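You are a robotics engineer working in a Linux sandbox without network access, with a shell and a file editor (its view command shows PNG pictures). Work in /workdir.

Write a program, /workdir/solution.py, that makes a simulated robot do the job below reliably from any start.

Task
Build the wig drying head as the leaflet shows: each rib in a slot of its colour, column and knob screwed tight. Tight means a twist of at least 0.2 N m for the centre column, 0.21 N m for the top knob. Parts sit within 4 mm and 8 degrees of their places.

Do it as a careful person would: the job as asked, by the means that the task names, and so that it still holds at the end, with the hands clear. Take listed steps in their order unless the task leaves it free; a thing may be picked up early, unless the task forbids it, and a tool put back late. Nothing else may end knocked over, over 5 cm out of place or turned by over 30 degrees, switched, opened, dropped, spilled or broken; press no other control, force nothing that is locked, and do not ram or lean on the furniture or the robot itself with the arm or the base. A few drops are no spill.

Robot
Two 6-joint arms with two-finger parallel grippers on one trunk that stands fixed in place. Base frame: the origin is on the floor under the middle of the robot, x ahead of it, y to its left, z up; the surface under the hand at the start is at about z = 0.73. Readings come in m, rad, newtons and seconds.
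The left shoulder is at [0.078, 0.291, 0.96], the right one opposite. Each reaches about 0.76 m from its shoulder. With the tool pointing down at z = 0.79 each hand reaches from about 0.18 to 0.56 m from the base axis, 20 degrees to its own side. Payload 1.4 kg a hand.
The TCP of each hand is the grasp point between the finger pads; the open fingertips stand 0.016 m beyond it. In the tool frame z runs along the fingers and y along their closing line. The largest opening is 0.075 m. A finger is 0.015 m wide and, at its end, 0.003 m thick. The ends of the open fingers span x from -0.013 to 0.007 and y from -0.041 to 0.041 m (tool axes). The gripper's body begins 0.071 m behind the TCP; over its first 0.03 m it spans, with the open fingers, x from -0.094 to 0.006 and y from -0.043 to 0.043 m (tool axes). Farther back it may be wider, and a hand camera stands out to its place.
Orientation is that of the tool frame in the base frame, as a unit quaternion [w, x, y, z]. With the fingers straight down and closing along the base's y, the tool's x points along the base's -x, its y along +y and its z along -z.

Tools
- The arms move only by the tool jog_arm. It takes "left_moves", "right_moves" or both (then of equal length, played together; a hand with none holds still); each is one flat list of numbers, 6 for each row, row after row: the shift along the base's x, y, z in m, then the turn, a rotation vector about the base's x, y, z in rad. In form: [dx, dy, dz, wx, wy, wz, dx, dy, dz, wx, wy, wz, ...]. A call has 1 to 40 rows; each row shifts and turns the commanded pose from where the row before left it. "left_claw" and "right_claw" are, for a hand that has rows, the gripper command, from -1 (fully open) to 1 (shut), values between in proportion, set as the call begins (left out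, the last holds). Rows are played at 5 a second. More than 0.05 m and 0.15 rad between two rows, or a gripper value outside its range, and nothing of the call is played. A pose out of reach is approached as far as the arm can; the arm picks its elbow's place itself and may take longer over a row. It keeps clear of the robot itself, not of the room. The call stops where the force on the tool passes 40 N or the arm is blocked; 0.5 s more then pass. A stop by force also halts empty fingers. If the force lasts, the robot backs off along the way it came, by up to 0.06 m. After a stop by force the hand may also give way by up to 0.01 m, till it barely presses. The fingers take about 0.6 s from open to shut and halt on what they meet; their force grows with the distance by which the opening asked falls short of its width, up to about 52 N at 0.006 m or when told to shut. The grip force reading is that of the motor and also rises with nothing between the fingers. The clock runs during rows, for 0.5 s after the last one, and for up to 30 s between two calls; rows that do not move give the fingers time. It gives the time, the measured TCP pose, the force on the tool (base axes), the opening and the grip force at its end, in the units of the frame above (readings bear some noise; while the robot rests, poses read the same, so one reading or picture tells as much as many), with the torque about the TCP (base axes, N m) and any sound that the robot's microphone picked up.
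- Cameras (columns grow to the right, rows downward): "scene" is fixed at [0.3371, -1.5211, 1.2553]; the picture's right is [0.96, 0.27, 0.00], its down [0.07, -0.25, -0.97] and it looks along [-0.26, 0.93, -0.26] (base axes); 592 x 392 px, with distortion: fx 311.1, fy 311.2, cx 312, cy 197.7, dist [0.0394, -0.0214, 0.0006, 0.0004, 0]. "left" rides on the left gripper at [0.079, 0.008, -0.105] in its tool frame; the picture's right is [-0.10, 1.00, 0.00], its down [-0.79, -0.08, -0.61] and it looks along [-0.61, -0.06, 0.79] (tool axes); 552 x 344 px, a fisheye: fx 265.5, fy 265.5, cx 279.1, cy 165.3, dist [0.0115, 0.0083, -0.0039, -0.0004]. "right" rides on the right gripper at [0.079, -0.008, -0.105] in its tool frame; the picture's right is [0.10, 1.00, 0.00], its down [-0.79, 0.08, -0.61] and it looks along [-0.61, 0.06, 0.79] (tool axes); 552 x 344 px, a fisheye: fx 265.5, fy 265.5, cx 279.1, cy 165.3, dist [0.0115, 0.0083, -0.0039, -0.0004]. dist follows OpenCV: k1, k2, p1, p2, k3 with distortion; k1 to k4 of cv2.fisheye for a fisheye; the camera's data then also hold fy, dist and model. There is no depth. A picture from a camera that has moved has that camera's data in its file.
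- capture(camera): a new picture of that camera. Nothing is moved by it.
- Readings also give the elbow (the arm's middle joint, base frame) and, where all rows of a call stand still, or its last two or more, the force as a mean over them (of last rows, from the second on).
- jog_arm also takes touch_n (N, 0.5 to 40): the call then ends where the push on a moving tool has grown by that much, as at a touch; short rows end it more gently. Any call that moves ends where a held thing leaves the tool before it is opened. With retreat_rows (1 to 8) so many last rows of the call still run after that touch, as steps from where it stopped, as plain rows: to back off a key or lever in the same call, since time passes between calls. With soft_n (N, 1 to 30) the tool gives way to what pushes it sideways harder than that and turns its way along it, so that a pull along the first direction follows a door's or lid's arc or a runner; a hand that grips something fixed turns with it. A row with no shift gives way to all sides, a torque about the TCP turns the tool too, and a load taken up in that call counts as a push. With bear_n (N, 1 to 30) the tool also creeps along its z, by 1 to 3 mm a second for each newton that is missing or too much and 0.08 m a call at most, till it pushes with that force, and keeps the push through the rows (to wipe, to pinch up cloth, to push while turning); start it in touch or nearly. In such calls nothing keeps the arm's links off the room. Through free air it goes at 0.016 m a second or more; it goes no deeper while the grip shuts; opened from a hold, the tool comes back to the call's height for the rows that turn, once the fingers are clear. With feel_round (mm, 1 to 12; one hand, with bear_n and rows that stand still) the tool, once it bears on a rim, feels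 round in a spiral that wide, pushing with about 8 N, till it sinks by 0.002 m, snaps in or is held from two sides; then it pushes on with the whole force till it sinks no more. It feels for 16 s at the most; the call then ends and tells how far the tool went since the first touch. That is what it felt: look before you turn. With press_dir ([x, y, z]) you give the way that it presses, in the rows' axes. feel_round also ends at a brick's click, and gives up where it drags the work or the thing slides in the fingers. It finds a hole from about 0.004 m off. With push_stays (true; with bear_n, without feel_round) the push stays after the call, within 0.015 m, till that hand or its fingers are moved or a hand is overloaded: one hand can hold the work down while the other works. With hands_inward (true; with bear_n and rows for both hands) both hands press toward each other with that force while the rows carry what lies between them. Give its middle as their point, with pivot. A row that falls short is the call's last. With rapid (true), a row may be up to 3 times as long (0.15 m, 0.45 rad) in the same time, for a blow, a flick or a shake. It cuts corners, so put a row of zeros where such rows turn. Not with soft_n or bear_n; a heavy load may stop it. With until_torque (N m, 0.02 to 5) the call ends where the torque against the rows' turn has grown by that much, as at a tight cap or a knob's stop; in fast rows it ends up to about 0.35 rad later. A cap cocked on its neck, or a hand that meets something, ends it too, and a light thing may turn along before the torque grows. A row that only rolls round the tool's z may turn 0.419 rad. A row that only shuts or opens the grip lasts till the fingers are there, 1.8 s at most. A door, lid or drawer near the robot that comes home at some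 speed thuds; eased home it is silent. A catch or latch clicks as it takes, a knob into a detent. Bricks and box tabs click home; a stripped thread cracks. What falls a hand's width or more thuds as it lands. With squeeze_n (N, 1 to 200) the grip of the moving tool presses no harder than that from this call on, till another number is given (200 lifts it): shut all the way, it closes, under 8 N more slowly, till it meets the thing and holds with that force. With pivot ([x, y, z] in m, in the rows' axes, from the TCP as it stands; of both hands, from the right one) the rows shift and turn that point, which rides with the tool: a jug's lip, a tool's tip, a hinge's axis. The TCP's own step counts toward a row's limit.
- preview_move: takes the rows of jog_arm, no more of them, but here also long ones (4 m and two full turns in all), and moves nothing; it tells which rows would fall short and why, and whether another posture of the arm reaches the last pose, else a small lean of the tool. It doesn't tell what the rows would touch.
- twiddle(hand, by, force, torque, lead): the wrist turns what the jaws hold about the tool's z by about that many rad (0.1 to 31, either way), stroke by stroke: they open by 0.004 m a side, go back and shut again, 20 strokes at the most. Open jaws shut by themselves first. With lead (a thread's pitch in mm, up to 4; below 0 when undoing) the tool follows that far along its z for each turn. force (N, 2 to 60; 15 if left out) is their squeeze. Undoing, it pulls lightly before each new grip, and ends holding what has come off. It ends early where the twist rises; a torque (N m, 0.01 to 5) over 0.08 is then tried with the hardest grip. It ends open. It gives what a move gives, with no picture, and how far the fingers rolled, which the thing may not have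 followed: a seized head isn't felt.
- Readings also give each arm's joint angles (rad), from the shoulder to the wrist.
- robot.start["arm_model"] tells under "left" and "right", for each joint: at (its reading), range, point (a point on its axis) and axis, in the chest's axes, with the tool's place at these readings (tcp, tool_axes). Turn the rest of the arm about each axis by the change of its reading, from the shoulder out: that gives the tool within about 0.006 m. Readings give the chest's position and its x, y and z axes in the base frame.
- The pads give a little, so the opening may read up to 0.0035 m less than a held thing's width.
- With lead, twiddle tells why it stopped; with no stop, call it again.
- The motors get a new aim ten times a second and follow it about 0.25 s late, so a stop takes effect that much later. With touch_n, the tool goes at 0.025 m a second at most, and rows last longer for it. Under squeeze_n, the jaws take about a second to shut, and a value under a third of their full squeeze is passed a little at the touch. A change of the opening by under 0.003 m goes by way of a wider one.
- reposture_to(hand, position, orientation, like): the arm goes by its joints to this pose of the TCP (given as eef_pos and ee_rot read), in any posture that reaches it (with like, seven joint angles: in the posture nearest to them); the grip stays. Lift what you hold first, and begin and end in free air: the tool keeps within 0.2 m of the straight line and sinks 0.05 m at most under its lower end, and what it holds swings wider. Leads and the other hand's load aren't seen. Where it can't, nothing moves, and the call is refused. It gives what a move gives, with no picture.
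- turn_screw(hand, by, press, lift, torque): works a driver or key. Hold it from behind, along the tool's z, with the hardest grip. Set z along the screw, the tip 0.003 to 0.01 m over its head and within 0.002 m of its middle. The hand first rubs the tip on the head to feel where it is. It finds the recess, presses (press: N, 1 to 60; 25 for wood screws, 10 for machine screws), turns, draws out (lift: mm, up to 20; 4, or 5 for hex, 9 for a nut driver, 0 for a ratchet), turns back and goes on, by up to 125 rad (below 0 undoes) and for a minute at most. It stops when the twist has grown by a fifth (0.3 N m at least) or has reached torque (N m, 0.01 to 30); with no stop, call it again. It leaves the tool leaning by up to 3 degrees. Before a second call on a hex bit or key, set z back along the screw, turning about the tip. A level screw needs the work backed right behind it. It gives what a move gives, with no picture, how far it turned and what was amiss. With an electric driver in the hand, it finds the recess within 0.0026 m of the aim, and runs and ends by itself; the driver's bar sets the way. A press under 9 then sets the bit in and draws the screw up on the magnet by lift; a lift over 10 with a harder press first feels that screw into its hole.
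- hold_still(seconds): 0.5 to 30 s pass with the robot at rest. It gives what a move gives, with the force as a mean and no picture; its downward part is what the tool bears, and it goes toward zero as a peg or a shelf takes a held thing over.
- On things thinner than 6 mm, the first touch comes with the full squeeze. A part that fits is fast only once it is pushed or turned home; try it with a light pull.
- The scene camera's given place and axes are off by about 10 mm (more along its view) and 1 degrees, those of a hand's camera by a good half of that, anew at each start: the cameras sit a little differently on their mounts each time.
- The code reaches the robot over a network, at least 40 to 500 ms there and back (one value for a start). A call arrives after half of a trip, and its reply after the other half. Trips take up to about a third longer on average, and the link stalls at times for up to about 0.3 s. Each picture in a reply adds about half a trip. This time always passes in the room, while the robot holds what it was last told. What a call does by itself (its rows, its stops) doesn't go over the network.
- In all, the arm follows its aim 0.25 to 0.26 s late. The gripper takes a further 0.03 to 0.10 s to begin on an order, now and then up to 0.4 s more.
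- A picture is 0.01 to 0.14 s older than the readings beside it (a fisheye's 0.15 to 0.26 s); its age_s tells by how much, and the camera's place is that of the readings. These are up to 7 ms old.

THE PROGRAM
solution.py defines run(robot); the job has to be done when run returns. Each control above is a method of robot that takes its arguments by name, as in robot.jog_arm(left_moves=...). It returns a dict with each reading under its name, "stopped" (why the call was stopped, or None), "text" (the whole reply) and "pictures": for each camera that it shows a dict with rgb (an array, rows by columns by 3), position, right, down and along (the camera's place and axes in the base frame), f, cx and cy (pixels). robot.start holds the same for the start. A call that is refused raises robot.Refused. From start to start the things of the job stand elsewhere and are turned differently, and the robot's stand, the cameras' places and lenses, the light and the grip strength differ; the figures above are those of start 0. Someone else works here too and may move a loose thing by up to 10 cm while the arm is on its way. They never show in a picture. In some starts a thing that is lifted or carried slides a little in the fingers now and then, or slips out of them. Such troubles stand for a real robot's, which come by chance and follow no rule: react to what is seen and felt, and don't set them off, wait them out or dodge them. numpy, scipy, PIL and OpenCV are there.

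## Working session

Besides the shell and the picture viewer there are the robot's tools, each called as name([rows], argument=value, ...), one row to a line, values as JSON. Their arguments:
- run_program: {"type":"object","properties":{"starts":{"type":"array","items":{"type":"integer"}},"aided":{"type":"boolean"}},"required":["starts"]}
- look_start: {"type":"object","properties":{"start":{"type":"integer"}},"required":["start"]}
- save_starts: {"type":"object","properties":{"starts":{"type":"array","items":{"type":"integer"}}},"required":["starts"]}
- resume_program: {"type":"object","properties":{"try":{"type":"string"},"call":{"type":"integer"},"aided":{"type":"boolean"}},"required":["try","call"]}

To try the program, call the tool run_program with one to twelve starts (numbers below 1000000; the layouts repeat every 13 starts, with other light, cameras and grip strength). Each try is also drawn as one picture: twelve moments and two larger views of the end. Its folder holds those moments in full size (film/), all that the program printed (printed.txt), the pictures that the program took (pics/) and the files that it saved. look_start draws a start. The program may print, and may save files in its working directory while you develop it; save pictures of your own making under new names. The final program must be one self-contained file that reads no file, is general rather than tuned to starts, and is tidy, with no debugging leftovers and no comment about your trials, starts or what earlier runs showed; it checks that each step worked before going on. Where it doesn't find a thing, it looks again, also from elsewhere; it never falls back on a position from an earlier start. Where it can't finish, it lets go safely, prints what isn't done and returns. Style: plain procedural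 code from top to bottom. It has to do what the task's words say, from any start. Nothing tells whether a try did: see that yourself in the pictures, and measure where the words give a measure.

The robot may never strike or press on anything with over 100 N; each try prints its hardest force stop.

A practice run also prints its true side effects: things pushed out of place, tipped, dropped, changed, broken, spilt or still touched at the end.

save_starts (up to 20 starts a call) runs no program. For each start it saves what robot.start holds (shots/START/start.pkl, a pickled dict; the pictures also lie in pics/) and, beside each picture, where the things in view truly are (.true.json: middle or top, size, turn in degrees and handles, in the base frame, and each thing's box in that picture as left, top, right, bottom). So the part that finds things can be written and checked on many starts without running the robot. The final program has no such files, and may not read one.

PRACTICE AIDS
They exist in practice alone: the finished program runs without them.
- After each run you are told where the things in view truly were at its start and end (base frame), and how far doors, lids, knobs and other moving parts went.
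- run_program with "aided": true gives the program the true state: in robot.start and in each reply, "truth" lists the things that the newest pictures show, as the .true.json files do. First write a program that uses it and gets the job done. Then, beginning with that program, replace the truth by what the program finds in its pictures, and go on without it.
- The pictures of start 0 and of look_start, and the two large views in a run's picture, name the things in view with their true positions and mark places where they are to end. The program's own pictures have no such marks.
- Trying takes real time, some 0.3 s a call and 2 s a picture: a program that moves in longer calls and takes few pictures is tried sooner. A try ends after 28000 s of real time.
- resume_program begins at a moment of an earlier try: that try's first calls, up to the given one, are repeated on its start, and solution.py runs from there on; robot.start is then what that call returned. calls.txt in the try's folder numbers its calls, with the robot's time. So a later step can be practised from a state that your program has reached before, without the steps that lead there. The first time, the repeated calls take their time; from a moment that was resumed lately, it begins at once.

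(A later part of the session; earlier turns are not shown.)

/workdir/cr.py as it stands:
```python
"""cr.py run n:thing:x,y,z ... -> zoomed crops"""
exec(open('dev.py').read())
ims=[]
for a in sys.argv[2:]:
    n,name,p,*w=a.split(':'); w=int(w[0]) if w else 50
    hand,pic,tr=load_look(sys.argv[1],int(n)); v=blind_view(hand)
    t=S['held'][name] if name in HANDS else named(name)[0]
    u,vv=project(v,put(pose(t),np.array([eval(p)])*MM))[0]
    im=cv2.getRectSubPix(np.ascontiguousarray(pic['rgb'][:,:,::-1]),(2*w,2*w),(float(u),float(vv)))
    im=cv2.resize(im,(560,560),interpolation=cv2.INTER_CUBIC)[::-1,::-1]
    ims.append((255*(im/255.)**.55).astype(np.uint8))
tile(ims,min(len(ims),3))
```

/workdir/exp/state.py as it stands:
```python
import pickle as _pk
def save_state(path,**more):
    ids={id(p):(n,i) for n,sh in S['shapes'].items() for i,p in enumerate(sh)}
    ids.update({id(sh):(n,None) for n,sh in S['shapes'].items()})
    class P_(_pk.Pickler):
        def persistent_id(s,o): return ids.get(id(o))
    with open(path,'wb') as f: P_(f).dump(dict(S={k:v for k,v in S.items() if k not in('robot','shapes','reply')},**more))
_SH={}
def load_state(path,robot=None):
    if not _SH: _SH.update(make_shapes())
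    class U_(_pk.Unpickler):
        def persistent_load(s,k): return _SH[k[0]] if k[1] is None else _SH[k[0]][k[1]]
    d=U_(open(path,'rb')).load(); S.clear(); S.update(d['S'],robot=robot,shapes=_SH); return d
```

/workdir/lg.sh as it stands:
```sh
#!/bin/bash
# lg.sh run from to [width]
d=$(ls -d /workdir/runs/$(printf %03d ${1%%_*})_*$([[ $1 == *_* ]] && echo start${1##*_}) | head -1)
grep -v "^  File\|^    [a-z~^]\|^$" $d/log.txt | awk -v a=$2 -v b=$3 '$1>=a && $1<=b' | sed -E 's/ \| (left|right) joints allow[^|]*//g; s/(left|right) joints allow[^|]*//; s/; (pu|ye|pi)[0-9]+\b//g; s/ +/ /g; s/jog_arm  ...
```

View /workdir/v/a.png

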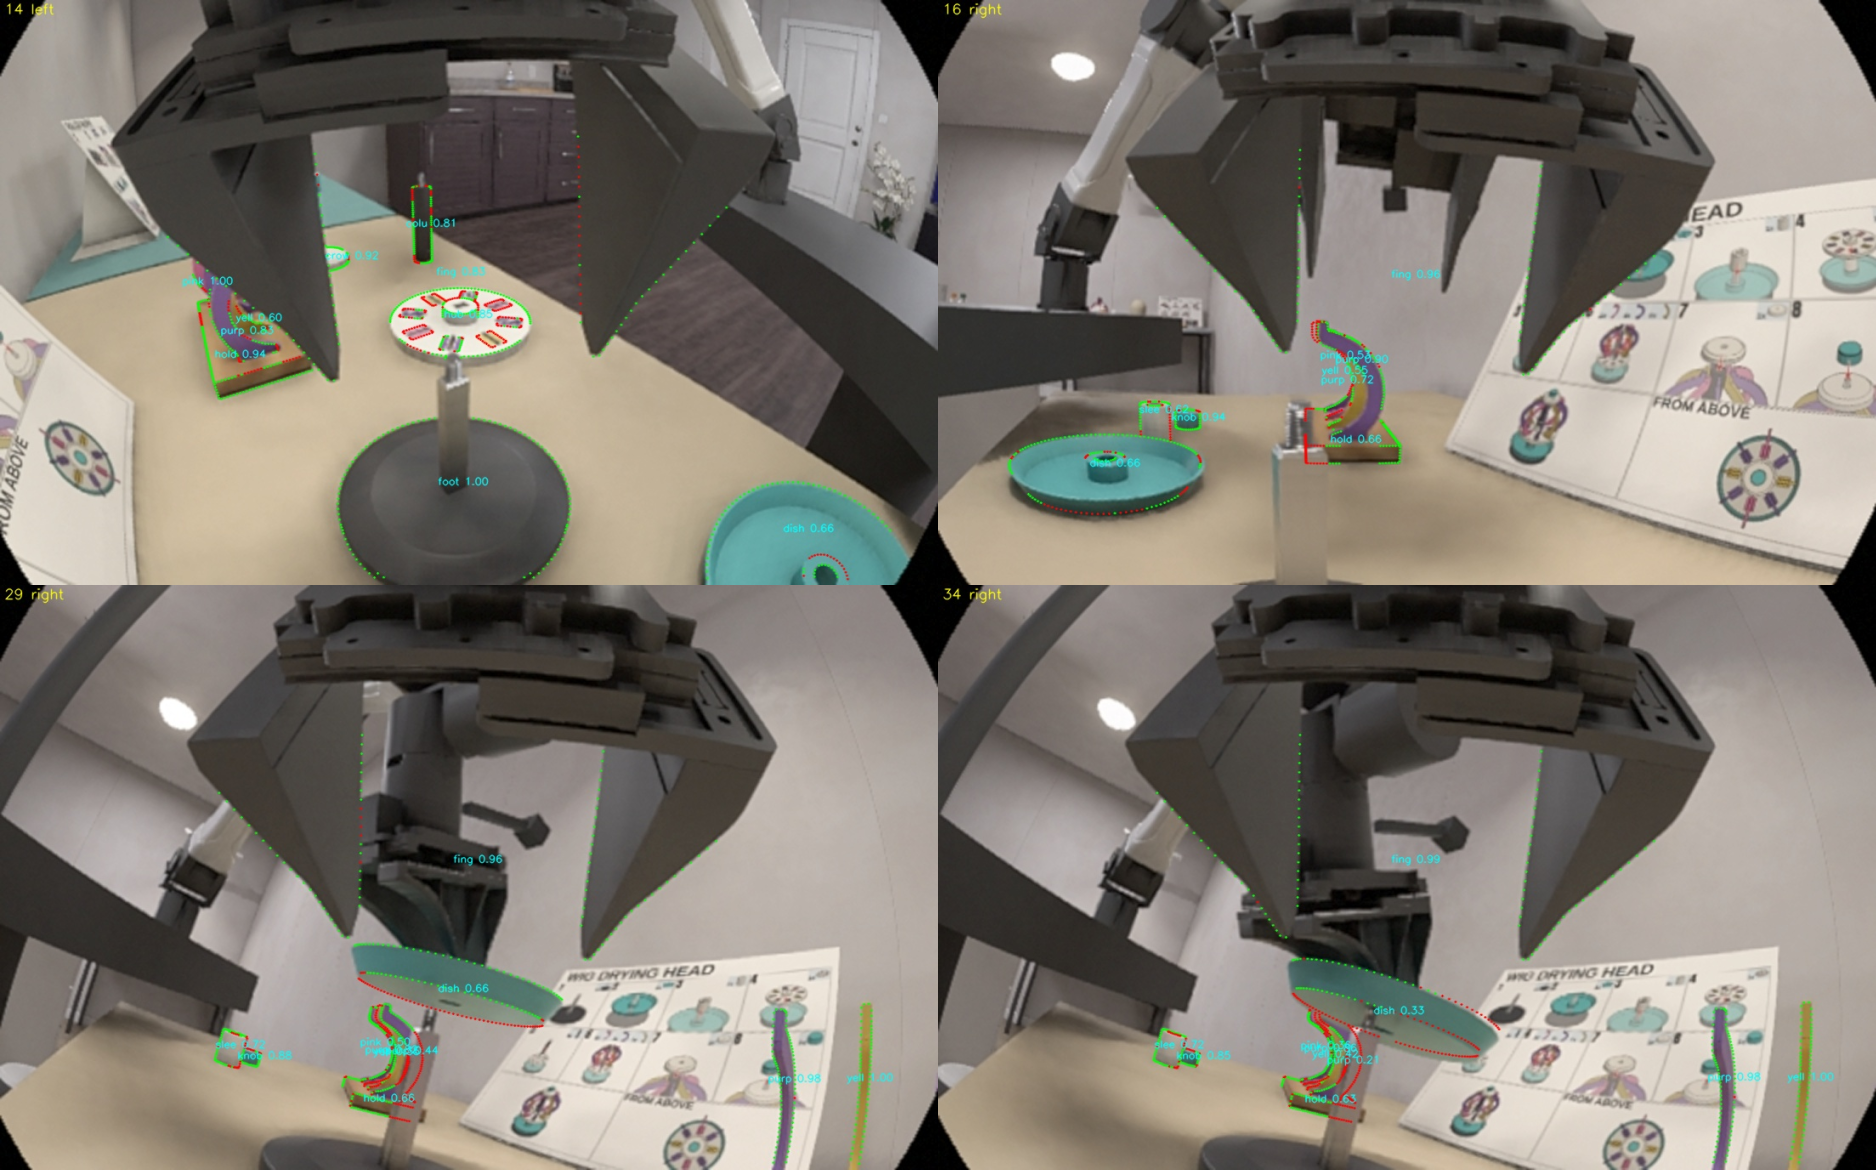

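```bash
cd /workdir; ls -la --time-style=+%H:%M:%S runs/028_start9/ck_* runs/028_start9/log.txt | awk '{print $6,$7}' | sed 's/runs.028_start9.//' | tr '\n' ' '; echo; ls -lat --time-style=+%H:%M:%S runs/028_start9 | head -5; grep -n "done\|TROUBLE\|tight" runs/028_start9/log.txt | cut -c1-150; tail -5 runs/028_start9/log.txt | cut -c1-200; ls runs/028_start9/.link | wc -l; du -sh runs/028_start9
```

```text
21:06:22 ck_010.pkl 21:06:43 ck_014.pkl 21:07:17 ck_023.pkl 21:08:06 ck_028.pkl 21:09:11 ck_044.pkl 21:10:11 ck_060.pkl 21:10:49 ck_069.pkl 21:11:23 ck_073.pkl 21:12:18 ck_086.pkl 21:12:52 ck_094.pkl 21:13:28 ck_099.pkl 21:18:07 ck_152.pkl 21:18:41 ck_162.pkl 21:19:49 ck_166.pkl 21:21:39 ck_189.pkl 21:27:09 ck_214.pkl 21:28:14 ck_225.pkl 21:28:43 ck_234.pkl 21:29:40 ck_246.pkl 21:30:25 ck_251.pkl 21:32:11 ck_273.pkl 21:32:42 ck_281.pkl 21:33:43 ck_293.pkl 21:34:36 ck_297.pkl 21:40:16 ck_351.pkl 21:40:34 ck_359.pkl 21:41:14 ck_371.pkl 21:41:59 ck_375.pkl 21:49:51 ck_470.pkl 21:50:15 ck_478.pkl 21:50:49 ck_488.pkl 21:51:20 ck_493.pkl 21:52:00 ck_507.pkl 21:52:21 ck_515.pkl 21:52:58 ck_520.pkl 21:54:22 ck_547.pkl 21:54:47 ck_556.pkl 21:55:16 ck_560.pkl 21:55:55 ck_572.pkl 21:56:14 ck_580.pkl 21:56:56 ck_585.pkl 22:02:01 ck_648.pkl 22:02:19 ck_658.pkl 22:02:56 ck_663.pkl 22:03:26 log.txt 
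total 191276
drwxr-xr-x  2 agent agent  36864 22:03:26 .link
-rw-r--r--  1 agent agent 182044 22:03:26 look_677.pkl
drwxr-xr-x  4 agent agent  20480 22:03:26 .
-rw-r--r--  1 agent agent 109271 22:03:26 log.txt
19:  14   31 done 0 post clock 31 cpu 17
61:  44   89 done 1 dish clock 89 cpu 33
81:  60  112 done 2 foot clock 112 cpu 36
118:  86  157 done 3 sleeve clock 157 cpu 48
198: 152  270 done 4 hub clock 270 cpu 70
246: 189  341 done 5 column clock 341 cpu 92
280: 214  474 TROUBLE the left hand was stopped: out of reach
315: 225  508 done 6 screw column clock 508 cpu 104
379: 273  603 done 7 rib clock 603 cpu 129
473: 351  752 done 8 rib clock 752 cpu 172
613: 470  945 done 9 rib clock 945 cpu 209
665: 507 1014 done 10 rib clock 1014 cpu 230
719: 547 1091 done 11 rib clock 1091 cpu 254
755: 572 1140 done 12 rib clock 1140 cpu 271
847: 648 1279 done 13 rib clock 1279 cpu 307
 672 1341 > line_up left yellow
 673 1343     jog_arm l 9 [338.  -20.3 896.3] F [-0.1 -1.5  0.9] op 4.2   left joints allow a turn about the tool's z of: [1.745, -2.269]
 674 1346     jog_arm l 8 [335.7 -16.9 893.7] F [-3.9  4.6 -0.3] op 4.2   left joints allow a turn about the tool's z of: [1.745, -2.269]
 675 1348     jog_arm l 8 [336.3 -19.4 896.7] F [-0.1 -0.4  1.2] op 4.2   left joints allow a turn about the tool's z of: [1.745, -2.269]
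 676 1348 look r fing 95; hold 95 e[ 4 -3  0]; purp 61 e[-0 -2 -2]; yell 65 e[-3 -3 -0]; pink 30 e[ 2 -3 -4]; purp 60 e[ 1  0 -0]; hub 75 e[ 1 -2  1]; hold 95; colu 70 e[ 1 -2  1]; purp 93 e[ 2 -3 -1]
1356
242M	runs/028_start9
```

```bash
cd /workdir; ./lg.sh 28_9 86 226 150 | sed -E 's/; (hold|knob|crow|dish|slee) [0-9]+( e\[[^]]*\])?//g; s/fing [0-9]+; //' | grep -v "> \(pick\|close_in\|watch\|install\)"
```

```text
 86 157 look r foot 87 e[ 1 -4 -0]
 86 157 standing [-0.2 -0.1 0.3] lean 0.2
 86 157 done 3 sleeve clock 157 cpu 48
 87 166 r 18 [ 476.9 -170. 806.3] F [-5.5 -0.9 0.2] op 52.0 
 88 166 look r hub 90 e[-1 -7 -0]; colu 81 e[-3 -8 -0]
 89 168 r 2 [ 479.1 -170.5 782.2] F [2. 0.7 1.4] op 52.0 
 90 168 look r hub 90 e[-1 -7 -0]; colu 97 e[-3 -8 -0]
 91 170 r 2 [ 477.8 -170.2 760.8] F [1.3 0.1 1.3] op 52.0 
 92 171 r 1 [ 478. -169.7 760.5] F [-1.1 -0.5 2.9] op 35.9 
 93 172 r 1 [ 478.3 -170.5 760.9] F [-1.6 -0.5 -0.3] op 35.9 
 94 173 r 3 [ 476.6 -171.6 780.3] F [-0.9 -0.7 -2.8] op 35.9 
 94 173 > mount right hub
 94 173 > rest left
 95 176 l 11 [ 292.4 319.7 1038.8] F [ 2. -0.6 1.6] op 41.1 
 96 179 r 11 [306.6 48.9 881.4] F [ 0.1 0. -0.3] op 35.9 
 97 186 l 14 [345.7 181. 922.4] F [0.3 0.4 2.5] op 74.6 
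 98 186 look l foot 54 e[ 1 -4 -0]; hub 91 e[ 2 -3 0]; colu 89 e[-3 -8 0] e[ -3 -11
 99 186 look r hub 77 e[ 1 -3 0]
 99 186 > thread_in right hub foot
 99 186 > line_up right hub
 100 190 r 9 [309.8 42.7 872.6] F [ 1.2 -0.6 5.9] op 35.9 
 101 192 r 6 [310.3 43.5 872.5] F [ 2.7 -0.4 9. ] op 35.9 
 102 194 r 8 [309.8 47.1 858.9] F [ 0.1 -0.5 2.5] op 35.9 
 103 194 look l foot 50 e[ 1 -4 -0]; hub 86 e[ 1 -4 -0]; colu 89 e[-3 -8 0] e[ -3 -
 104 194 look r hub 79 e[ 2 -3 -0]
 105 198 r 8 [309.1 45.4 860.1] F [-0.9 -1.3 4.1] op 35.9 
 106 200 r 8 [308.2 45.2 860.8] F [0.6 2. 1.4] op 35.9 
 107 202 r 8 [308.5 44.7 863. ] F [0.4 0. 0.6] op 35.9 
 108 202 look l foot 56 e[ 1 -4 -0]; hub 85 e[ 2 -3 0]; colu 92 e[-3 -8 0] e[ -3 -1
 109 202 look r hub 79 e[ 1 -2 1]
 110 206 r 8 [309.1 44. 866.8] F [0.2 0.6 0.9] op 35.9 
 111 208 r 8 [309.2 43.8 864.2] F [1. 2. 0.7] op 35.9 
 112 210 r 8 [312.6 42.9 873.1] F [3.4 3.1 5.8] op 35.9 
 113 210 look l foot 43 e[ 1 -4 -0]; hub 92 e[ 1 -3 0]; colu 87 e[-3 -8 0] e[ -3 -1
 114 210 look r hub 79 e[ 2 -3 0]
 115 214 r 6 [311.9 43. 872.7] F [ 1.7 -0.4 7.3] op 35.9 
 116 216 r 6 [311.7 43.2 872.2] F [ 0. -2.3 9.2] op 35.9 
 117 218 r 6 [311.5 43.5 872.1] F [ 3.5 -0.4 11.9] op 35.9 
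 118 219 r 6 [311.2 44.1 871.8] F [ 2.9 -1.4 14.1] op 35.9 
 119 219 look l foot 62 e[ 1 -3 -0]; hub 92 e[ 1 -3 -0]; colu 89 e[-3 -8 0] e[ -3 -
 120 219 look r hub 78 e[ 2 -3 -0]
 121 222 r 2 [307.4 46.2 858.6] F [ 2.5 0.5 11.9] op 35.7 
 122 225 r 11 [310. 49.5 859.5] F [ 1.5 1.1 11.8] op 35.7 
 122 225 standing [-1.1 0. 26. ] lean 0.9
 123 226 r 1 [308.7 50.4 859.9] F [ 1.5 -1.2 7. ] op 35.7 
 124 226 r 1 [307.9 50.5 860.9] F [1. 0.1 1. ] op 35.7 
 124 226 > line_up right hub
 125 229 r 8 [307.5 46.7 859.1] F [1.4 1.4 9. ] op 35.7 
 126 231 r 8 [308.2 45.5 859.3] F [1.1 1.1 6.2] op 35.7 
 127 233 r 8 [308.6 44.9 859.4] F [1.4 0.4 5.8] op 35.7 
 128 233 look l foot 59 e[ 1 -3 -0]; hub 77 e[ 2 -3 0]; colu 95 e[-3 -8 0] e[ -3 -1
 129 233 look r hub 65 e[ 1 -2 0]
 130 237 r 8 [308.8 44.5 859.7] F [1.7 3.2 3.6] op 35.7 
 131 239 r 8 [309.3 43.8 860.3] F [1.2 1.5 1. ] op 35.7 
 132 241 r 8 [309.4 43.4 861.5] F [0.8 2.5 2. ] op 35.7 
 133 241 look l foot 48 e[ 1 -3 -0]; hub 80 e[ 2 -3 0]; colu 90 e[-3 -8 0] e[ -2 -1
 134 241 look r hub 80 e[ 1 -2 0]
 135 245 r 8 [309.6 42.8 865.4] F [-0.6 1.3 1. ] op 35.7 
 136 247 r 8 [309.6 42.9 864.9] F [-0.3 2.4 1. ] op 35.7 
 137 250 r 8 [309.8 42.4 864.8] F [-0.6 2.8 0.8] op 35.7 
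 138 250 look l foot 47 e[ 1 -3 -0]; hub 92 e[ 2 -2 0]; colu 89 e[-3 -8 0] e[ -2 -1
 139 250 look r hub 81 e[ 2 -2 0]
 140 253 r 8 [310.3 42.5 865.2] F [-0.3 2. -0.1] op 35.7 
 141 255 r 8 [309.9 42.3 864.2] F [-2.8 1.5 -0.3] op 35.7 
 142 258 r 8 [310.2 42.5 864.7] F [-2.2 -0.4 -0.3] op 35.7 
 143 258 look l foot 51 e[ 1 -3 -0]; hub 91 e[ 1 -2 0]; colu 84 e[-3 -8 0] e[ -2 -1
 144 258 look r hub 81 e[ 2 -2 0]
 145 261 r 8 [310.3 42.5 865.6] F [0.3 3.3 1.3] op 35.7 
 146 263 r 2 [310.8 43.2 859.7] F [1.4 3.1 4.2] op 35.7 
 147 265 r 11 [314.1 46.5 853.5] F [ 0.6 5.4 -0.6] op 35.7 
 147 265 standing [-0.1 1.3 19.1] lean 0.6
 148 267 r 3 [313.4 47.5 834.9] F [1.5 3.2 4.8] op 35.7 
 149 267 r 1 [313.1 46.8 835.6] F [-2.1 1.4 -1. ] op 35.7 
 149 267 > let_go right
 150 268 r 1 [318.8 40. 834.7] F [ 0.7 0.6 -0.3] op 47.8 
 151 270 r 3 [321.7 29.1 870.4] F [-2.3 -1.7 -1.7] op 47.8 
 152 270 look l hub 77 e[ 2 -3 -0]; colu 83 e[-3 -8 0]
 152 270 standing [0.1 0.1 0.2] lean 0.2
 152 270 done 4 hub clock 270 cpu 70
 153 277 r 13 [ 503.2 -330.5 869.3] F [ 0.8 -0.2 1.9] op 41.0 
 154 277 look r colu 89 e[-3 -8 0]
 155 278 r 2 [ 508.6 -324.6 844.6] F [-0.6 0. 1.5] op 41.0 
 156 278 look r colu 85 e[-3 -8 0]
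 157 280 r 2 [ 519.1 -323.3 828.6] F [2.3 0.3 0. ] op 41.0 
 158 281 r 1 [ 517.5 -320.5 824. ] F [-2.2 -0.4 1.5] op 41.0 
 159 282 r 1 [ 518.7 -319.4 827.7] F [ 1.5 -0.9 -2.9] op 41.0 
 160 283 r 1 [ 519.5 -318.8 828.5] F [-0.6 0.4 -0.6] op 23.7 
 161 284 r 1 [ 519. -320.3 828.1] F [-0.4 0.1 -0.3] op 23.7 
 162 285 r 3 [ 516.8 -321.8 848.8] F [-1.1 0.5 -2.3] op 23.7 
 162 285 > mount right column
 163 289 r 15 [307.1 43.7 950.8] F [2.7 5. 0.9] op 23.7 
 164 306 l 28 [203. 103.7 988.4] F [ 0.6 -0.8 -0.5] op 74.6 
 165 306 look l hub 97 e[ 2 -4 0]; colu 95 e[ 4 -4 -1]
 166 306 look r hub 84 e[ 2 -3 0]; colu 88 e[ 2 -3 1]
 166 306 > thread_in right column foot
 166 306 > line_up right column
 167 310 r 9 [307.8 28.1 941.8] F [ 0.4 -0.5 1.1] op 23.7 
 168 313 r 8 [308.3 29.3 943. ] F [-0.8 -1.8 -0.3] op 23.7 
 169 315 r 8 [308.9 30.8 945.1] F [ 0. -0.4 0.9] op 23.7 
 170 315 look l hub 98 e[ 2 -3 0]; colu 98 e[ 1 -3 1]
 171 315 look r hub 88 e[ 2 -3 0]; colu 89 e[ 2 -3 1]
 172 318 r 8 [306.4 33. 942.7] F [0.3 0. 0.3] op 23.7 
 173 321 r 8 [308.6 32.7 944.9] F [-0.5 -0.4 0.2] op 23.7 
 174 323 r 8 [307.9 33.1 945.6] F [0.1 0.2 1.2] op 23.7 
 175 323 look l hub 95 e[ 2 -3 0]; colu 98 e[ 3 -3 0]
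 176 323 look r hub 86 e[ 2 -3 0]; colu 95 e[ 2 -3 1]
 177 327 r 8 [309.2 32. 943.2] F [0.8 0. 0.8] op 23.7 
 178 327 look l hub 97 e[ 3 -3 0]; colu 99 e[ 0 -2 1]
 179 327 look r hub 88 e[ 2 -3 0]; colu 93 e[ 1 -3 1]
 180 330 r 8 [307. 31.9 944. ] F [1.4 0.8 0. ] op 23.7 
 181 330 look l hub 97 e[ 2 -3 0]; colu 99 e[ 3 -3 1]
 182 330 look r hub 87 e[ 3 -3 0]; colu 89 e[ 2 -3 1]
 183 333 r 3 [309.9 31.9 937.6] F [-0.2 0.4 2.6] op 23.7 
 184 336 r 11 [315. 45.3 933.8] F [4. 4.9 3.1] op 23.7 
 184 336 standing [ 1.3 -0. 6.8] lean 0.6
 185 337 r 2 [314. 46.1 932.9] F [ 0.2 -1.5 4.1] op 23.7 
 186 338 r 1 [314. 46.1 933.4] F [-2.2 -4.2 -2.1] op 23.7 
 186 338 > let_go right
 187 339 r 1 [314.9 47.2 934. ] F [0.5 0. 0.1] op 36.0 
 188 341 r 3 [312.7 38.6 971.4] F [ 0.8 1.3 -0.3] op 36.0 
 189 341 look l hub 96 e[ 2 -3 0]; colu 94 e[ 2 -3 1]
 189 341 standing [ 0.4 -0.2 5.8] lean 0.3
 189 341 done 5 column clock 341 cpu 92
 189 341 > screw_home column
 189 341 > rest right
 190 348 r 13 [ 303.4 -318.8 1040.8] F [1.4 1. 1.1] op 36.0 
 191 353 l 18 [320.3 47.6 956.2] F [-4.1 2.3 -2.2] op 46.9 
 192 353 look l hub 89 e[ 1 -3 0]; colu 97 e[ 2 -3 1]
 193 355 l 3 [318.1 47.7 918.7] F [-0.1 -2.1 0.5] op 46.9 
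 194 355 look l hub 86 e[ 1 -3 1]; colu 94 e[ 2 -2 1]
 195 357 l 3 [318.1 49.1 918.9] F [-3. 1.9 -1.3] op 46.9 
 196 366 l 33 [316. 49.9 921. ] F [ 3.7 -4.8 1.4] op 24.1 Tz 0.08 g 18 
 196 366 standing [ 0.1 -0.5 6. ] lean 0.3
 197 373 l 29 [317.6 45.9 918.6] F [ 3.3 -2.1 0.6] op 47.1 
 198 382 l 33 [317.1 50.3 919.7] F [1.2 1.7 0. ] op 24.3 Tz 0.07 g 18 
 198 382 standing [ 0.1 -0.5 5.3] lean 0.3
 199 389 l 29 [319.1 47.3 918.5] F [ 3.3 -1.6 0.9] op 46.2 
 200 398 l 33 [315.7 49.4 919.8] F [ 3.7 -3.5 1.6] op 24.1 Tz 0.09 g 18 
 200 398 standing [ 0.1 -0.5 4.5] lean 0.3
 201 405 l 29 [319.5 47.1 918.2] F [ 3.7 -2.4 0.9] op 47.3 
 202 414 l 33 [316.3 49.9 919.1] F [ 1.2 -1.2 0.3] op 24.2 Tz 0.05 g 18 
 202 414 standing [ 0.1 -0.5 3.8] lean 0.3
 203 421 l 29 [319.1 47.7 916.8] F [ 3.2 -2. 0.6] op 47.0 
 204 430 l 33 [316.2 49.7 918.4] F [ 2.5 -3. 1.5] op 24.1 Tz 0.06 g 18 
 204 430 standing [ 0.1 -0.5 3. ] lean 0.3
 205 437 l 29 [318.3 47.3 916.9] F [ 4.4 -2.5 1.2] op 47.3 
 206 446 l 33 [317.1 50.4 917.6] F [ 0.9 -0.4 0.2] op 24.5 Tz 0.12 g 18 
 206 446 standing [ 0.1 -0.5 2.3] lean 0.3
 207 453 l 29 [319.3 46.2 916.6] F [ 5.5 -3.6 1.1] op 45.9 
 208 461 l 33 [317.1 50.5 917.4] F [ 1.8 -3.9 0.3] op 24.5 Tz 0.29 g 18 
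 209 466 l 17 [317. 47.7 914.9] F [ 4.1 -4. 0.9] op 46.2 
 210 470 l 13 [315.8 44.1 916.4] F [ 1.2 -1.6 0.3] op 24.1 Tz 0.36 g 24 
 211 472 l 9 [316.3 44. 916. ] F [-0.9 0.3 0. ] op 47.2 left hand out of reach, approached as far as the arm can: row 1 (row 1: the arm can't take tha
 212 473 l 2 [316.3 44. 916. ] F [-1.3 -0.3 -0.3] op 47.2 Tz 0.01 g 0 
 213 474 l 3 [315.3 48.9 956.9] F [-1. 1.3 -1.4] op 47.2 
 214 474 look l hub 90 e[ 1 -2 1]; colu 98 e[ 1 -2 1]
 214 474 TROUBLE the left hand was stopped: out of reach
 214 474 Traceback (most recent call last):
 214 474 > screw_home column
 215 483 l 22 [318.1 51.4 956.9] F [ 2.1 -3.2 1.2] op 47.2 
 216 483 look l hub 86 e[ 1 -2 1]; colu 98 e[ 2 -1 1]
 217 485 l 3 [316.5 49.1 919.4] F [ 2.1 -0.5 2.2] op 47.2 
 218 485 look l hub 87 e[ 1 -2 1]; colu 93 e[ 2 -1 1]
 219 487 l 3 [317.3 48.2 919.4] F [ 0. -1.2 0. ] op 47.2 
 220 496 l 33 [320.8 54. 921.5] F [ 5.4 -5.1 2.7] op 24.7 Tz 0.40 g 20 
 221 501 l 17 [315.5 50.4 917.5] F [ 4.8 -6.4 0.7] op 46.6 
 222 506 l 13 [314.3 48.5 918.4] F [-0.3 -0.1 -0.2] op 24.2 Tz 0.39 g 22 
 223 507 l 2 [314.2 51.5 917.3] F [ 1.6 -1. -0.5] op 47.2 Tz 0.05 g 0 
 224 508 l 3 [313.4 53.8 954.7] F [ 1.5 -0.5 -1.7] op 47.2 
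 225 508 look l hub 93 e[ 1 -2 1]; colu 98 e[ 1 -1 1]
 225 508 done 6 screw column clock 508 cpu 104
 226 515 r 14 [ 705.6 -217.5 861.5] F [-6.5 0.2 1.9] op 21.1 
```

```bash
cd /workdir; ./lg.sh 28_9 226 470 250 | sed -E 's/; (hold|knob|crow|dish|slee|colu|foot) [0-9]+( e\[[^]]*\])?//g; s/fing [0-9]+; //' | grep -v "> \(pick\|close_in\|watch\|install\)" | cut -c1-130 | head -190
```

```text
 226 515 r 14 [ 705.6 -217.5 861.5] F [-6.5 0.2 1.9] op 21.1 
 227 515 look r fing 81
 228 517 r 2 [ 718.1 -196.4 860.5] F [-7. 0. 0.6] op 21.1 
 229 517 look r fing 81
 230 519 r 2 [ 727.3 -176.6 858.1] F [-11.9 0.3 1.9] op 21.1 
 231 520 r 1 [ 727.5 -178.9 854.9] F [-10.4 0.8 2.4] op 21.1 
 232 521 r 1 [ 727.7 -179.4 854.2] F [-6.1 -0.1 1.8] op 4.3 
 233 522 r 1 [ 727.8 -179. 854.7] F [0.2 0.4 0.4] op 4.3 
 234 523 r 3 [ 727.7 -179.6 871.2] F [ 6.3 0.3 -2.6] op 4.3 
 234 523 > hand_over right pink
 234 523 > rest left
 235 528 l 15 [ 296.6 323.9 1042.5] F [ 4. -0.7 2.5] op 47.2 
 236 532 r 16 [ 357.8 52.1 1103.1] F [2.1 1.6 1.5] op 4.3 
 237 537 l 18 [ 385. 133.1 1112.6] F [2.2 0.9 2.4] op 21.0 
 238 537 look l hub 92 e[ 1 -2 1]; pink 86 e[ 4 -5 -0]
 239 539 l 3 [ 401.6 117.3 1092.2] F [0.8 0.5 3.2] op 21.0 
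 240 539 look l hub 94 e[ 1 -2 1]; pink 78 e[ 4 -5 -1]
 241 541 l 2 [ 415.9 107.4 1080.1] F [-1.1 -0.2 0.9] op 21.0 
 242 541 l 1 [ 415.9 103.7 1081.5] F [ 2.6 -0.6 0.5] op 21.0 
 243 542 l 1 [ 416.1 103.7 1081.7] F [ 3.5 -1.2 2.3] op 4.0 
 244 543 l 1 [ 416.7 104.7 1081.5] F [-1.4 -1.4 0. ] op 4.0 
 244 543 > let_go right
 245 544 r 1 [ 357.6 51.5 1103.5] F [2.5 1.2 0.1] op 20.4 
 246 546 r 3 [ 344.2 18.7 1103.7] F [1.6 3.6 0.1] op 20.4 
 246 546 > mount left pink
 246 546 > rest right
 247 550 r 18 [ 306.1 -318.7 1037.5] F [-3.2 1.3 -2. ] op 20.4 
 248 559 l 31 [236.7 27.1 908.1] F [ 0.4 -0.2 0.7] op 4.0 
 249 566 r 13 [328.3 -78.4 907.2] F [ 0.9 -0.3 1.9] op 75.3 
 250 566 look r hub 91 e[ 1 -3 1]; pink 54 e[1 0 0]
 251 566 look l hub 91 e[ 1 -3 1]; pink 74 e[ 2 -1 0]
 251 566 > thread_in left pink hub
 251 566 > line_up left pink
 252 571 l 10 [240. 31.2 901.1] F [-0.5 -1.1 2. ] op 4.0 
 253 573 l 6 [242.2 27.1 903.6] F [-2.9 -0.6 3.2] op 4.0 
 254 575 l 6 [242.4 26.7 903.4] F [-3.4 -1.3 4.3] op 4.0 
 255 575 look r hub 90 e[ 1 -3 1]; pink 65 e[ 1 3 -0]
 256 575 look l hub 91 e[ 1 -3 1]; pink 78 e[ 3 -1 -1]
 257 579 l 6 [242.2 31.2 902.2] F [-4. -1. 6.] op 4.0 
 258 581 l 6 [242.5 32.5 897.8] F [-1.9 -1.4 2.8] op 4.0 
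 259 583 l 7 [245.2 28.8 903.8] F [-4.4 -1.7 6.9] op 4.0 
 260 583 look r hub 91 e[ 1 -3 1]; pink 55 e[ 0 3 -0]
 261 583 look l hub 93 e[ 1 -3 1]; pink 83 e[ 2 -1 -2]
 262 588 l 7 [244. 29.7 904.2] F [-4.3 -0.5 6.4] op 4.0 
 263 590 l 6 [242.2 29.2 901.7] F [-4.7 0.1 6.5] op 4.0 
 264 592 l 6 [242.7 27.6 902.7] F [-4.9 -0.6 5.5] op 4.0 
 265 592 look r hub 89 e[ 1 -3 1]; pink 62 e[ 1 2 -0]
 266 592 look l hub 92 e[ 1 -3 1]; pink 73 e[ 3 -1 -0]
 267 596 l 2 [241.2 27.2 892.8] F [-6. -4.5 8.7] op 4.0 
 268 599 l 11 [238.5 21.7 878.7] F [-2.2 4.8 1.3] op 4.0 
 268 599 standing [ 3.6 -0.5 -1.8] lean 1.2
 269 600 l 2 [238.8 21.9 877.8] F [-2.4 -1.3 9.3] op 4.0 
 270 600 l 1 [238.8 21.9 878.2] F [-2.5 0.1 4. ] op 4.0 
 270 600 > let_go left
 271 602 l 1 [239.2 21.4 878. ] F [-0.3 -0.3 1.1] op 16.1 
 272 603 l 3 [232.4 19.1 907.8] F [ 1. -0.9 -1.6] op 16.1 
 273 603 look r hub 91 e[ 1 -3 1]; pink 58 e[ 1 -1 0]
 273 603 standing [-0.1 -0.1 -1.4] lean 0.5
 273 603 done 7 rib clock 603 cpu 129
 274 613 r 12 [ 667.6 -194.9 865.3] F [ 0.7 -0.7 1.4] op 21.3 
 275 613 look r fing 78
 276 615 r 3 [ 679.1 -170.8 860.5] F [-6.4 0.1 1.2] op 21.3 
 277 615 look r fing 80
 278 617 r 2 [ 689.5 -153.6 854.5] F [-8.2 -0.6 1.5] op 21.3 
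 279 618 r 1 [ 689.9 -153.5 855.4] F [-5.6 0.6 -0.1] op 4.4 
 280 619 r 1 [ 690.3 -154.7 855.5] F [-2.1 0.8 -0.2] op 4.4 
 281 620 r 3 [ 690. -156.1 875.1] F [-1. 0.9 -1.8] op 4.4 
 281 620 > hand_over right purple
 282 625 r 12 [ 464.5 11.3 1122.4] F [4.6 3. 1.2] op 4.4 
 283 635 l 31 [ 501.3 87.6 1086.6] F [-0.2 -0.2 1.1] op 21.2 
 284 635 look l hub 84 e[ 1 -3 1]; purp 85 e[ 3 -6 -1]; pink 87 e[ 1 -1 0]
 285 637 l 3 [ 505.8 67.7 1070.6] F [ 2.7 -0.5 1.7] op 21.2 
 286 637 look l hub 89 e[ 1 -3 1]; purp 83 e[ 3 -6 -1]; pink 81 e[ 1 -1 -0]
 287 638 l 2 [ 509.4 50. 1059.3] F [-0.7 1.1 1.1] op 21.2 
 288 639 l 1 [ 508. 45.4 1060.2] F [3.4 0.1 0.5] op 21.2 
 289 640 l 1 [ 509.5 43.6 1070.8] F [ 3. -0.7 0. ] op 21.2 
 290 641 l 1 [ 508.4 43.2 1070.2] F [ 2.4 -1. 0.5] op 4.4 
 291 642 l 1 [ 509.1 44. 1069.5] F [-0.8 0.1 -0.2] op 4.4 
 291 642 > let_go right
 292 643 r 1 [ 465.1 10.5 1122.1] F [3.3 1.2 1. ] op 20.3 
 293 644 r 2 [ 450.2 -17.3 1138.4] F [3.7 3.2 3.4] op 20.3 
 293 644 > mount left purple
 294 653 l 33 [247.2 82.2 905.5] F [-0.2 -1. 1.5] op 4.4 
 295 660 r 11 [256. -21.8 898.4] F [ 0.7 -1.3 2.8] op 75.1 
 296 660 look r hub 89 e[ 1 -3 1]; purp 74 e[ 2 -1 0]; pink 60 e[ 1 -2 -0]
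 297 660 look l hub 98 e[ 2 -3 1]; purp 72 e[ 2 -1 1]; pink 53 e[ 2 -2 -0]
 297 660 > thread_in left purple hub
 297 660 > line_up left purple
 298 664 l 9 [254.8 82.1 896.6] F [0.7 1.7 1.6] op 4.4 
 299 666 l 6 [255.5 82.6 896.3] F [-1.8 1.7 2.4] op 4.4 
 300 668 l 6 [254.4 82.2 892.8] F [1.4 0.6 1.8] op 4.4 
 301 668 look r hub 85 e[ 2 -3 1]; purp 58 e[ 2 -2 1]; pink 58 e[ 2 -2 -0]
 302 668 look l hub 96 e[ 2 -3 1]; purp 70 e[ 3 -1 1]; pink 46 e[ 2 -2 -0]
 303 672 l 6 [252.1 80.9 894. ] F [1.1 3.3 2.3] op 4.4 
 304 674 l 6 [251.3 80.9 892.8] F [-0.5 2.2 2.4] op 4.4 
 305 676 l 8 [251.3 81.1 892.5] F [-1.2 2.5 2.5] op 4.4 
 306 676 look r hub 82 e[ 2 -3 1]; purp 66 e[ 3 -1 1]; pink 65 e[ 2 -2 -0]
 307 676 look l hub 97 e[ 2 -3 1]; purp 72 e[ 3 -1 1]; pink 45 e[ 2 -2 -0]
 308 680 l 8 [252. 81.8 892.1] F [-0.6 2.2 2.9] op 4.4 
 309 682 l 8 [252.7 82.2 892.8] F [-0.9 1.7 3.5] op 4.4 
 310 684 l 6 [253.1 82.5 892.6] F [-0.1 2.5 2.3] op 4.4 
 311 686 l 6 [252.2 81.8 893.2] F [-0.4 2. 3. ] op 4.4 
 312 686 look r hub 87 e[ 2 -3 1]; purp 63 e[ 3 -1 1]; pink 59 e[ 2 -1 -0]
 313 686 look l hub 96 e[ 2 -3 1]; purp 73 e[ 3 -2 1]; pink 44 e[ 2 -1 -0]
 314 691 l 8 [251.5 82.1 892. ] F [-1. 2.3 2.6] op 4.4 
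 315 693 l 8 [251.8 81.7 892.1] F [-0.8 2.5 2.5] op 4.4 
 316 695 l 6 [251.9 82.2 892.2] F [-0.9 2.1 2.9] op 4.4 
 317 697 l 8 [252.2 81.8 893.7] F [-1.3 1.9 2.4] op 4.4 
 318 697 look r hub 84 e[ 2 -3 1]; purp 67 e[ 3 -1 1]; pink 59 e[ 2 -1 -0]
 319 697 look l hub 97 e[ 2 -3 1]; purp 74 e[ 3 -2 1]; pink 43 e[ 2 -1 -0]
 320 702 l 8 [252.5 82.2 892.6] F [-1.3 2.8 2.9] op 4.4 
 321 703 l 2 [252.2 82. 890.1] F [-3.8 4. 8.9] op 4.4 
 322 706 l 11 [252.7 75.8 886.2] F [ 2.6 -0.9 3.7] op 4.4 
 322 706 standing [-5.1 -2.5 12.1] lean 1.4
 323 706 l 1 [252.9 75.5 886.5] F [0.3 0.2 0. ] op 4.4 
 324 707 l 1 [255.1 71.7 899.9] F [ 0.4 -0.8 0.1] op 4.4 
 324 707 > line_up left purple
 325 710 l 9 [257.5 71.8 903. ] F [-3.1 2.5 6.8] op 4.4 
 326 711 l 5 [258.8 73.1 901.2] F [-2.2 2.5 8.3] op 4.4 
 327 713 l 6 [257.7 74.7 900.5] F [-2.1 1.9 9. ] op 4.4 
 328 713 look r hub 85 e[ 2 -3 1]; purp 65 e[ 3 -1 1]; pink 57 e[ 2 -1 -0]
 329 713 look l hub 94 e[ 2 -3 1]; purp 59 e[ 2 -0 1]; pink 43 e[ 2 -1 -0]
 330 718 l 6 [259.3 75.7 901. ] F [-3. 2.8 10. ] op 4.4 
 331 720 l 6 [258.6 75.7 899.8] F [-1.2 1.5 7.3] op 4.4 
 332 722 l 6 [256.5 77.9 899.4] F [-1.8 2. 7.6] op 4.4 
 333 722 look r hub 88 e[ 2 -3 1]; purp 69 e[ 3 -1 1]; pink 58 e[ 2 -1 -0]
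 334 722 look l hub 93 e[ 2 -3 1]; purp 62 e[ 3 -1 1]; pink 46 e[ 2 -1 -0]
 335 728 l 6 [257.2 77.8 900.2] F [-2.5 2.8 9. ] op 4.4 
 336 730 l 6 [258. 76.5 898.6] F [-2. 2.5 8.4] op 4.4 
 337 732 l 6 [256.8 77.1 898.6] F [-1.6 1.8 8.5] op 4.4 
 338 732 look r hub 81 e[ 2 -3 1]; purp 73 e[ 2 -3 1]; pink 60 e[ 2 -1 -0]
 339 732 look l hub 92 e[ 2 -3 1]; purp 70 e[ 2 -2 1]; pink 43 e[ 2 -1 -0]
 340 737 l 7 [256.8 76.8 899.4] F [-1.4 0.4 9.8] op 4.4 
 341 739 l 6 [250. 84.9 890.3] F [1.2 0.5 4.7] op 4.4 
 342 741 l 7 [252.3 81.7 889. ] F [0.1 1.2 4. ] op 4.4 
 343 741 look r hub 84 e[ 2 -3 1]; purp 71 e[ 2 -2 1]; pink 62 e[ 2 -1 -0]
 344 741 look l hub 95 e[ 2 -3 1]; purp 66 e[ 2 -1 1]; pink 44 e[ 2 -1 -0]
 345 745 l 3 [252.6 81.9 889.8] F [-8.3 5.1 2.6] op 4.4 
 346 748 l 10 [247.3 76.6 879.6] F [1.6 0. 0.3] op 4.4 
 346 748 standing [2.6 0. 3.1] lean 0.3
 347 749 l 2 [248.4 77.8 876.2] F [-2.5 -0.1 9.7] op 4.4 
 348 749 l 1 [247.7 77.1 876.8] F [ 0.2 -0.6 0.1] op 4.4 
 348 749 > let_go left
 349 750 l 1 [247.9 77.2 876.7] F [ 0.6 -1.2 -0.2] op 16.5 
 350 752 l 3 [233.2 83.6 908.8] F [ 0.2 2.4 -2.9] op 16.5 
 351 752 look r hub 85 e[ 2 -3 1]; purp 64 e[ 3 -4 1]; pink 56 e[ 2 -2 -0]
 351 752 standing [ 0.2 0.2 -0.5] lean 0.2
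 351 752 done 8 rib clock 752 cpu 172
 352 760 r 16 [ 629.2 -167.3 872.7] F [ 1.4 -0.8 1.2] op 20.4 
 353 760 look r fing 76
 354 762 r 3 [ 641.3 -145.7 864.5] F [-8.7 -1.1 1.3] op 20.4 
 355 762 look r fing 77
 356 763 r 2 [ 650.1 -130. 856. ] F [-3. -1.1 0.8] op 20.4 
 357 764 r 1 [ 652. -129.6 857.1] F [-1.9 -0.4 1. ] op 4.6 
 358 765 r 1 [ 652.4 -130.6 857.7] F [ 0.6 -0.8 0.1] op 4.6 
 359 766 r 3 [ 652.2 -131.4 878.2] F [-0.1 -0.1 -2.7] op 4.5 
 359 766 > hand_over right yellow
 359 766 > rest left
 360 770 l 8 [ 300.5 321. 1038.7] F [-2.2 -0.7 -2.9] op 16.5 
 361 773 r 14 [ 346.1 77.9 1112.7] F [3.8 2.7 0.7] op 4.5 
 362 778 l 17 [ 371.5 177.8 1112.8] F [ 0. -1.5 0. ] op 21.5 
 363 778 look l hub 83 e[ 2 -3 1]; yell 91 e[ 4 -6 0]; purp 86 e[ 3 -2 1]; pink 89 e[ 2 -1 -0]
 364 780 l 3 [ 385.7 159.1 1097.5] F [-0.1 1.5 1. ] op 21.5 
 365 780 look l hub 80 e[ 2 -3 1]; yell 86 e[ 4 -6 -0]; purp 91 e[ 3 -2 1]; pink 85 e[ 2 -1 -0]
 366 782 l 2 [ 397.4 146.1 1086.3] F [0.3 0.8 2.2] op 21.5 
 367 782 l 1 [ 396.8 144.2 1086.6] F [ 0.7 1. -0.4] op 21.5 
 368 784 l 1 [ 396.7 144. 1087.1] F [ 3.2 -0.3 2.7] op 4.3 
 369 784 l 1 [ 397.2 144.8 1087.1] F [-2.8 0.5 0.4] op 4.3 
 369 784 > let_go right
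 370 785 r 1 [ 345.2 77.1 1114.7] F [ 0.1 -0.1 -0.6] op 20.3 
 371 786 r 3 [ 336.3 40.9 1115.1] F [2.7 3.7 1. ] op 20.3 
 371 786 > mount left yellow
 372 793 l 26 [289.6 115.3 877.5] F [-0.9 -0.5 2.7] op 4.3 
 373 800 r 15 [224.6 51.7 960.8] F [0.2 1. 1.9] op 74.4 
 374 800 look r hub 91 e[ 2 -3 1]; yell 70 e[ 4 -4 2]; purp 88 e[ 0 -4 1]; pink 90 e[ 2 -1 -0]
 375 800 look l hub 90 e[ 2 -3 1]; yell 90 e[ 3 -3 2]; purp 68 e[ 2 -2 -0]; pink 77 e[-0 -3 -4]
 375 800 > thread_in left yellow hub
 375 800 > line_up left yellow
 376 805 l 9 [293.5 110.4 869.8] F [-0.5 0.1 2.4] op 4.3 
 377 807 l 7 [296.1 108.1 871.4] F [ 0.4 -1.8 1.7] op 4.3 
 378 809 l 6 [294.3 107.3 868.4] F [-2. 0.5 1. ] op 4.3 
 379 809 look r hub 84 e[ 2 -3 1]; yell 55 e[ 2 -4 1]; purp 86 e[ 2 -3 -0]; pink 75 e[-0 -2 -3]
 380 809 look l hub 86 e[ 2 -3 1]; yell 78 e[ 3 -3 1]; purp 69 e[ 2 -2 -1]; pink 73 e[-0 -2 -4]
 381 813 l 6 [297. 107.4 869.4] F [0.6 0.4 1.9] op 4.3 
 382 815 l 6 [295.5 107.1 869.6] F [ 0.1 -0.1 2.6] op 4.3 
 383 816 l 6 [296.4 106.3 868.8] F [ 1.6 -0.2 1.9] op 4.3 
 384 816 look r hub 91 e[ 2 -3 1]; yell 57 e[ 2 -4 1]; purp 84 e[ 2 -2 -1]; pink 72 e[-0 -2 -4]
 385 816 look l hub 91 e[ 2 -3 1]; yell 82 e[ 2 -4 1]; purp 70 e[ 2 -2 -1]; pink 56 e[-0 -2 -4]
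 386 820 l 6 [295.2 106.7 869.2] F [-0.9 -0.1 1.4] op 4.3 
 387 821 l 6 [294.7 106. 869.2] F [-1.4 0.8 0.7] op 4.3 
```

```bash
cd /workdir; grep -n "def load_look" -A12 dev.py; python3 cr.py 28_9 296:left:0,0,0:45 318:left:0,0,0:45 319:left:0,0,0:45 328:left:0,0,0:45 255:left:0,0,0:45 256:left:0,0,0:45
```

```text
62:def load_look(r,n):
63-    pic,tr=pickle.load(open(rundir(r)+'/pic_%03d.pkl'%n,'rb')); d=load_state(rundir(r)+'/look_%03d.pkl'%n,Replay(pic)); return d['hand'],pic,tr
```

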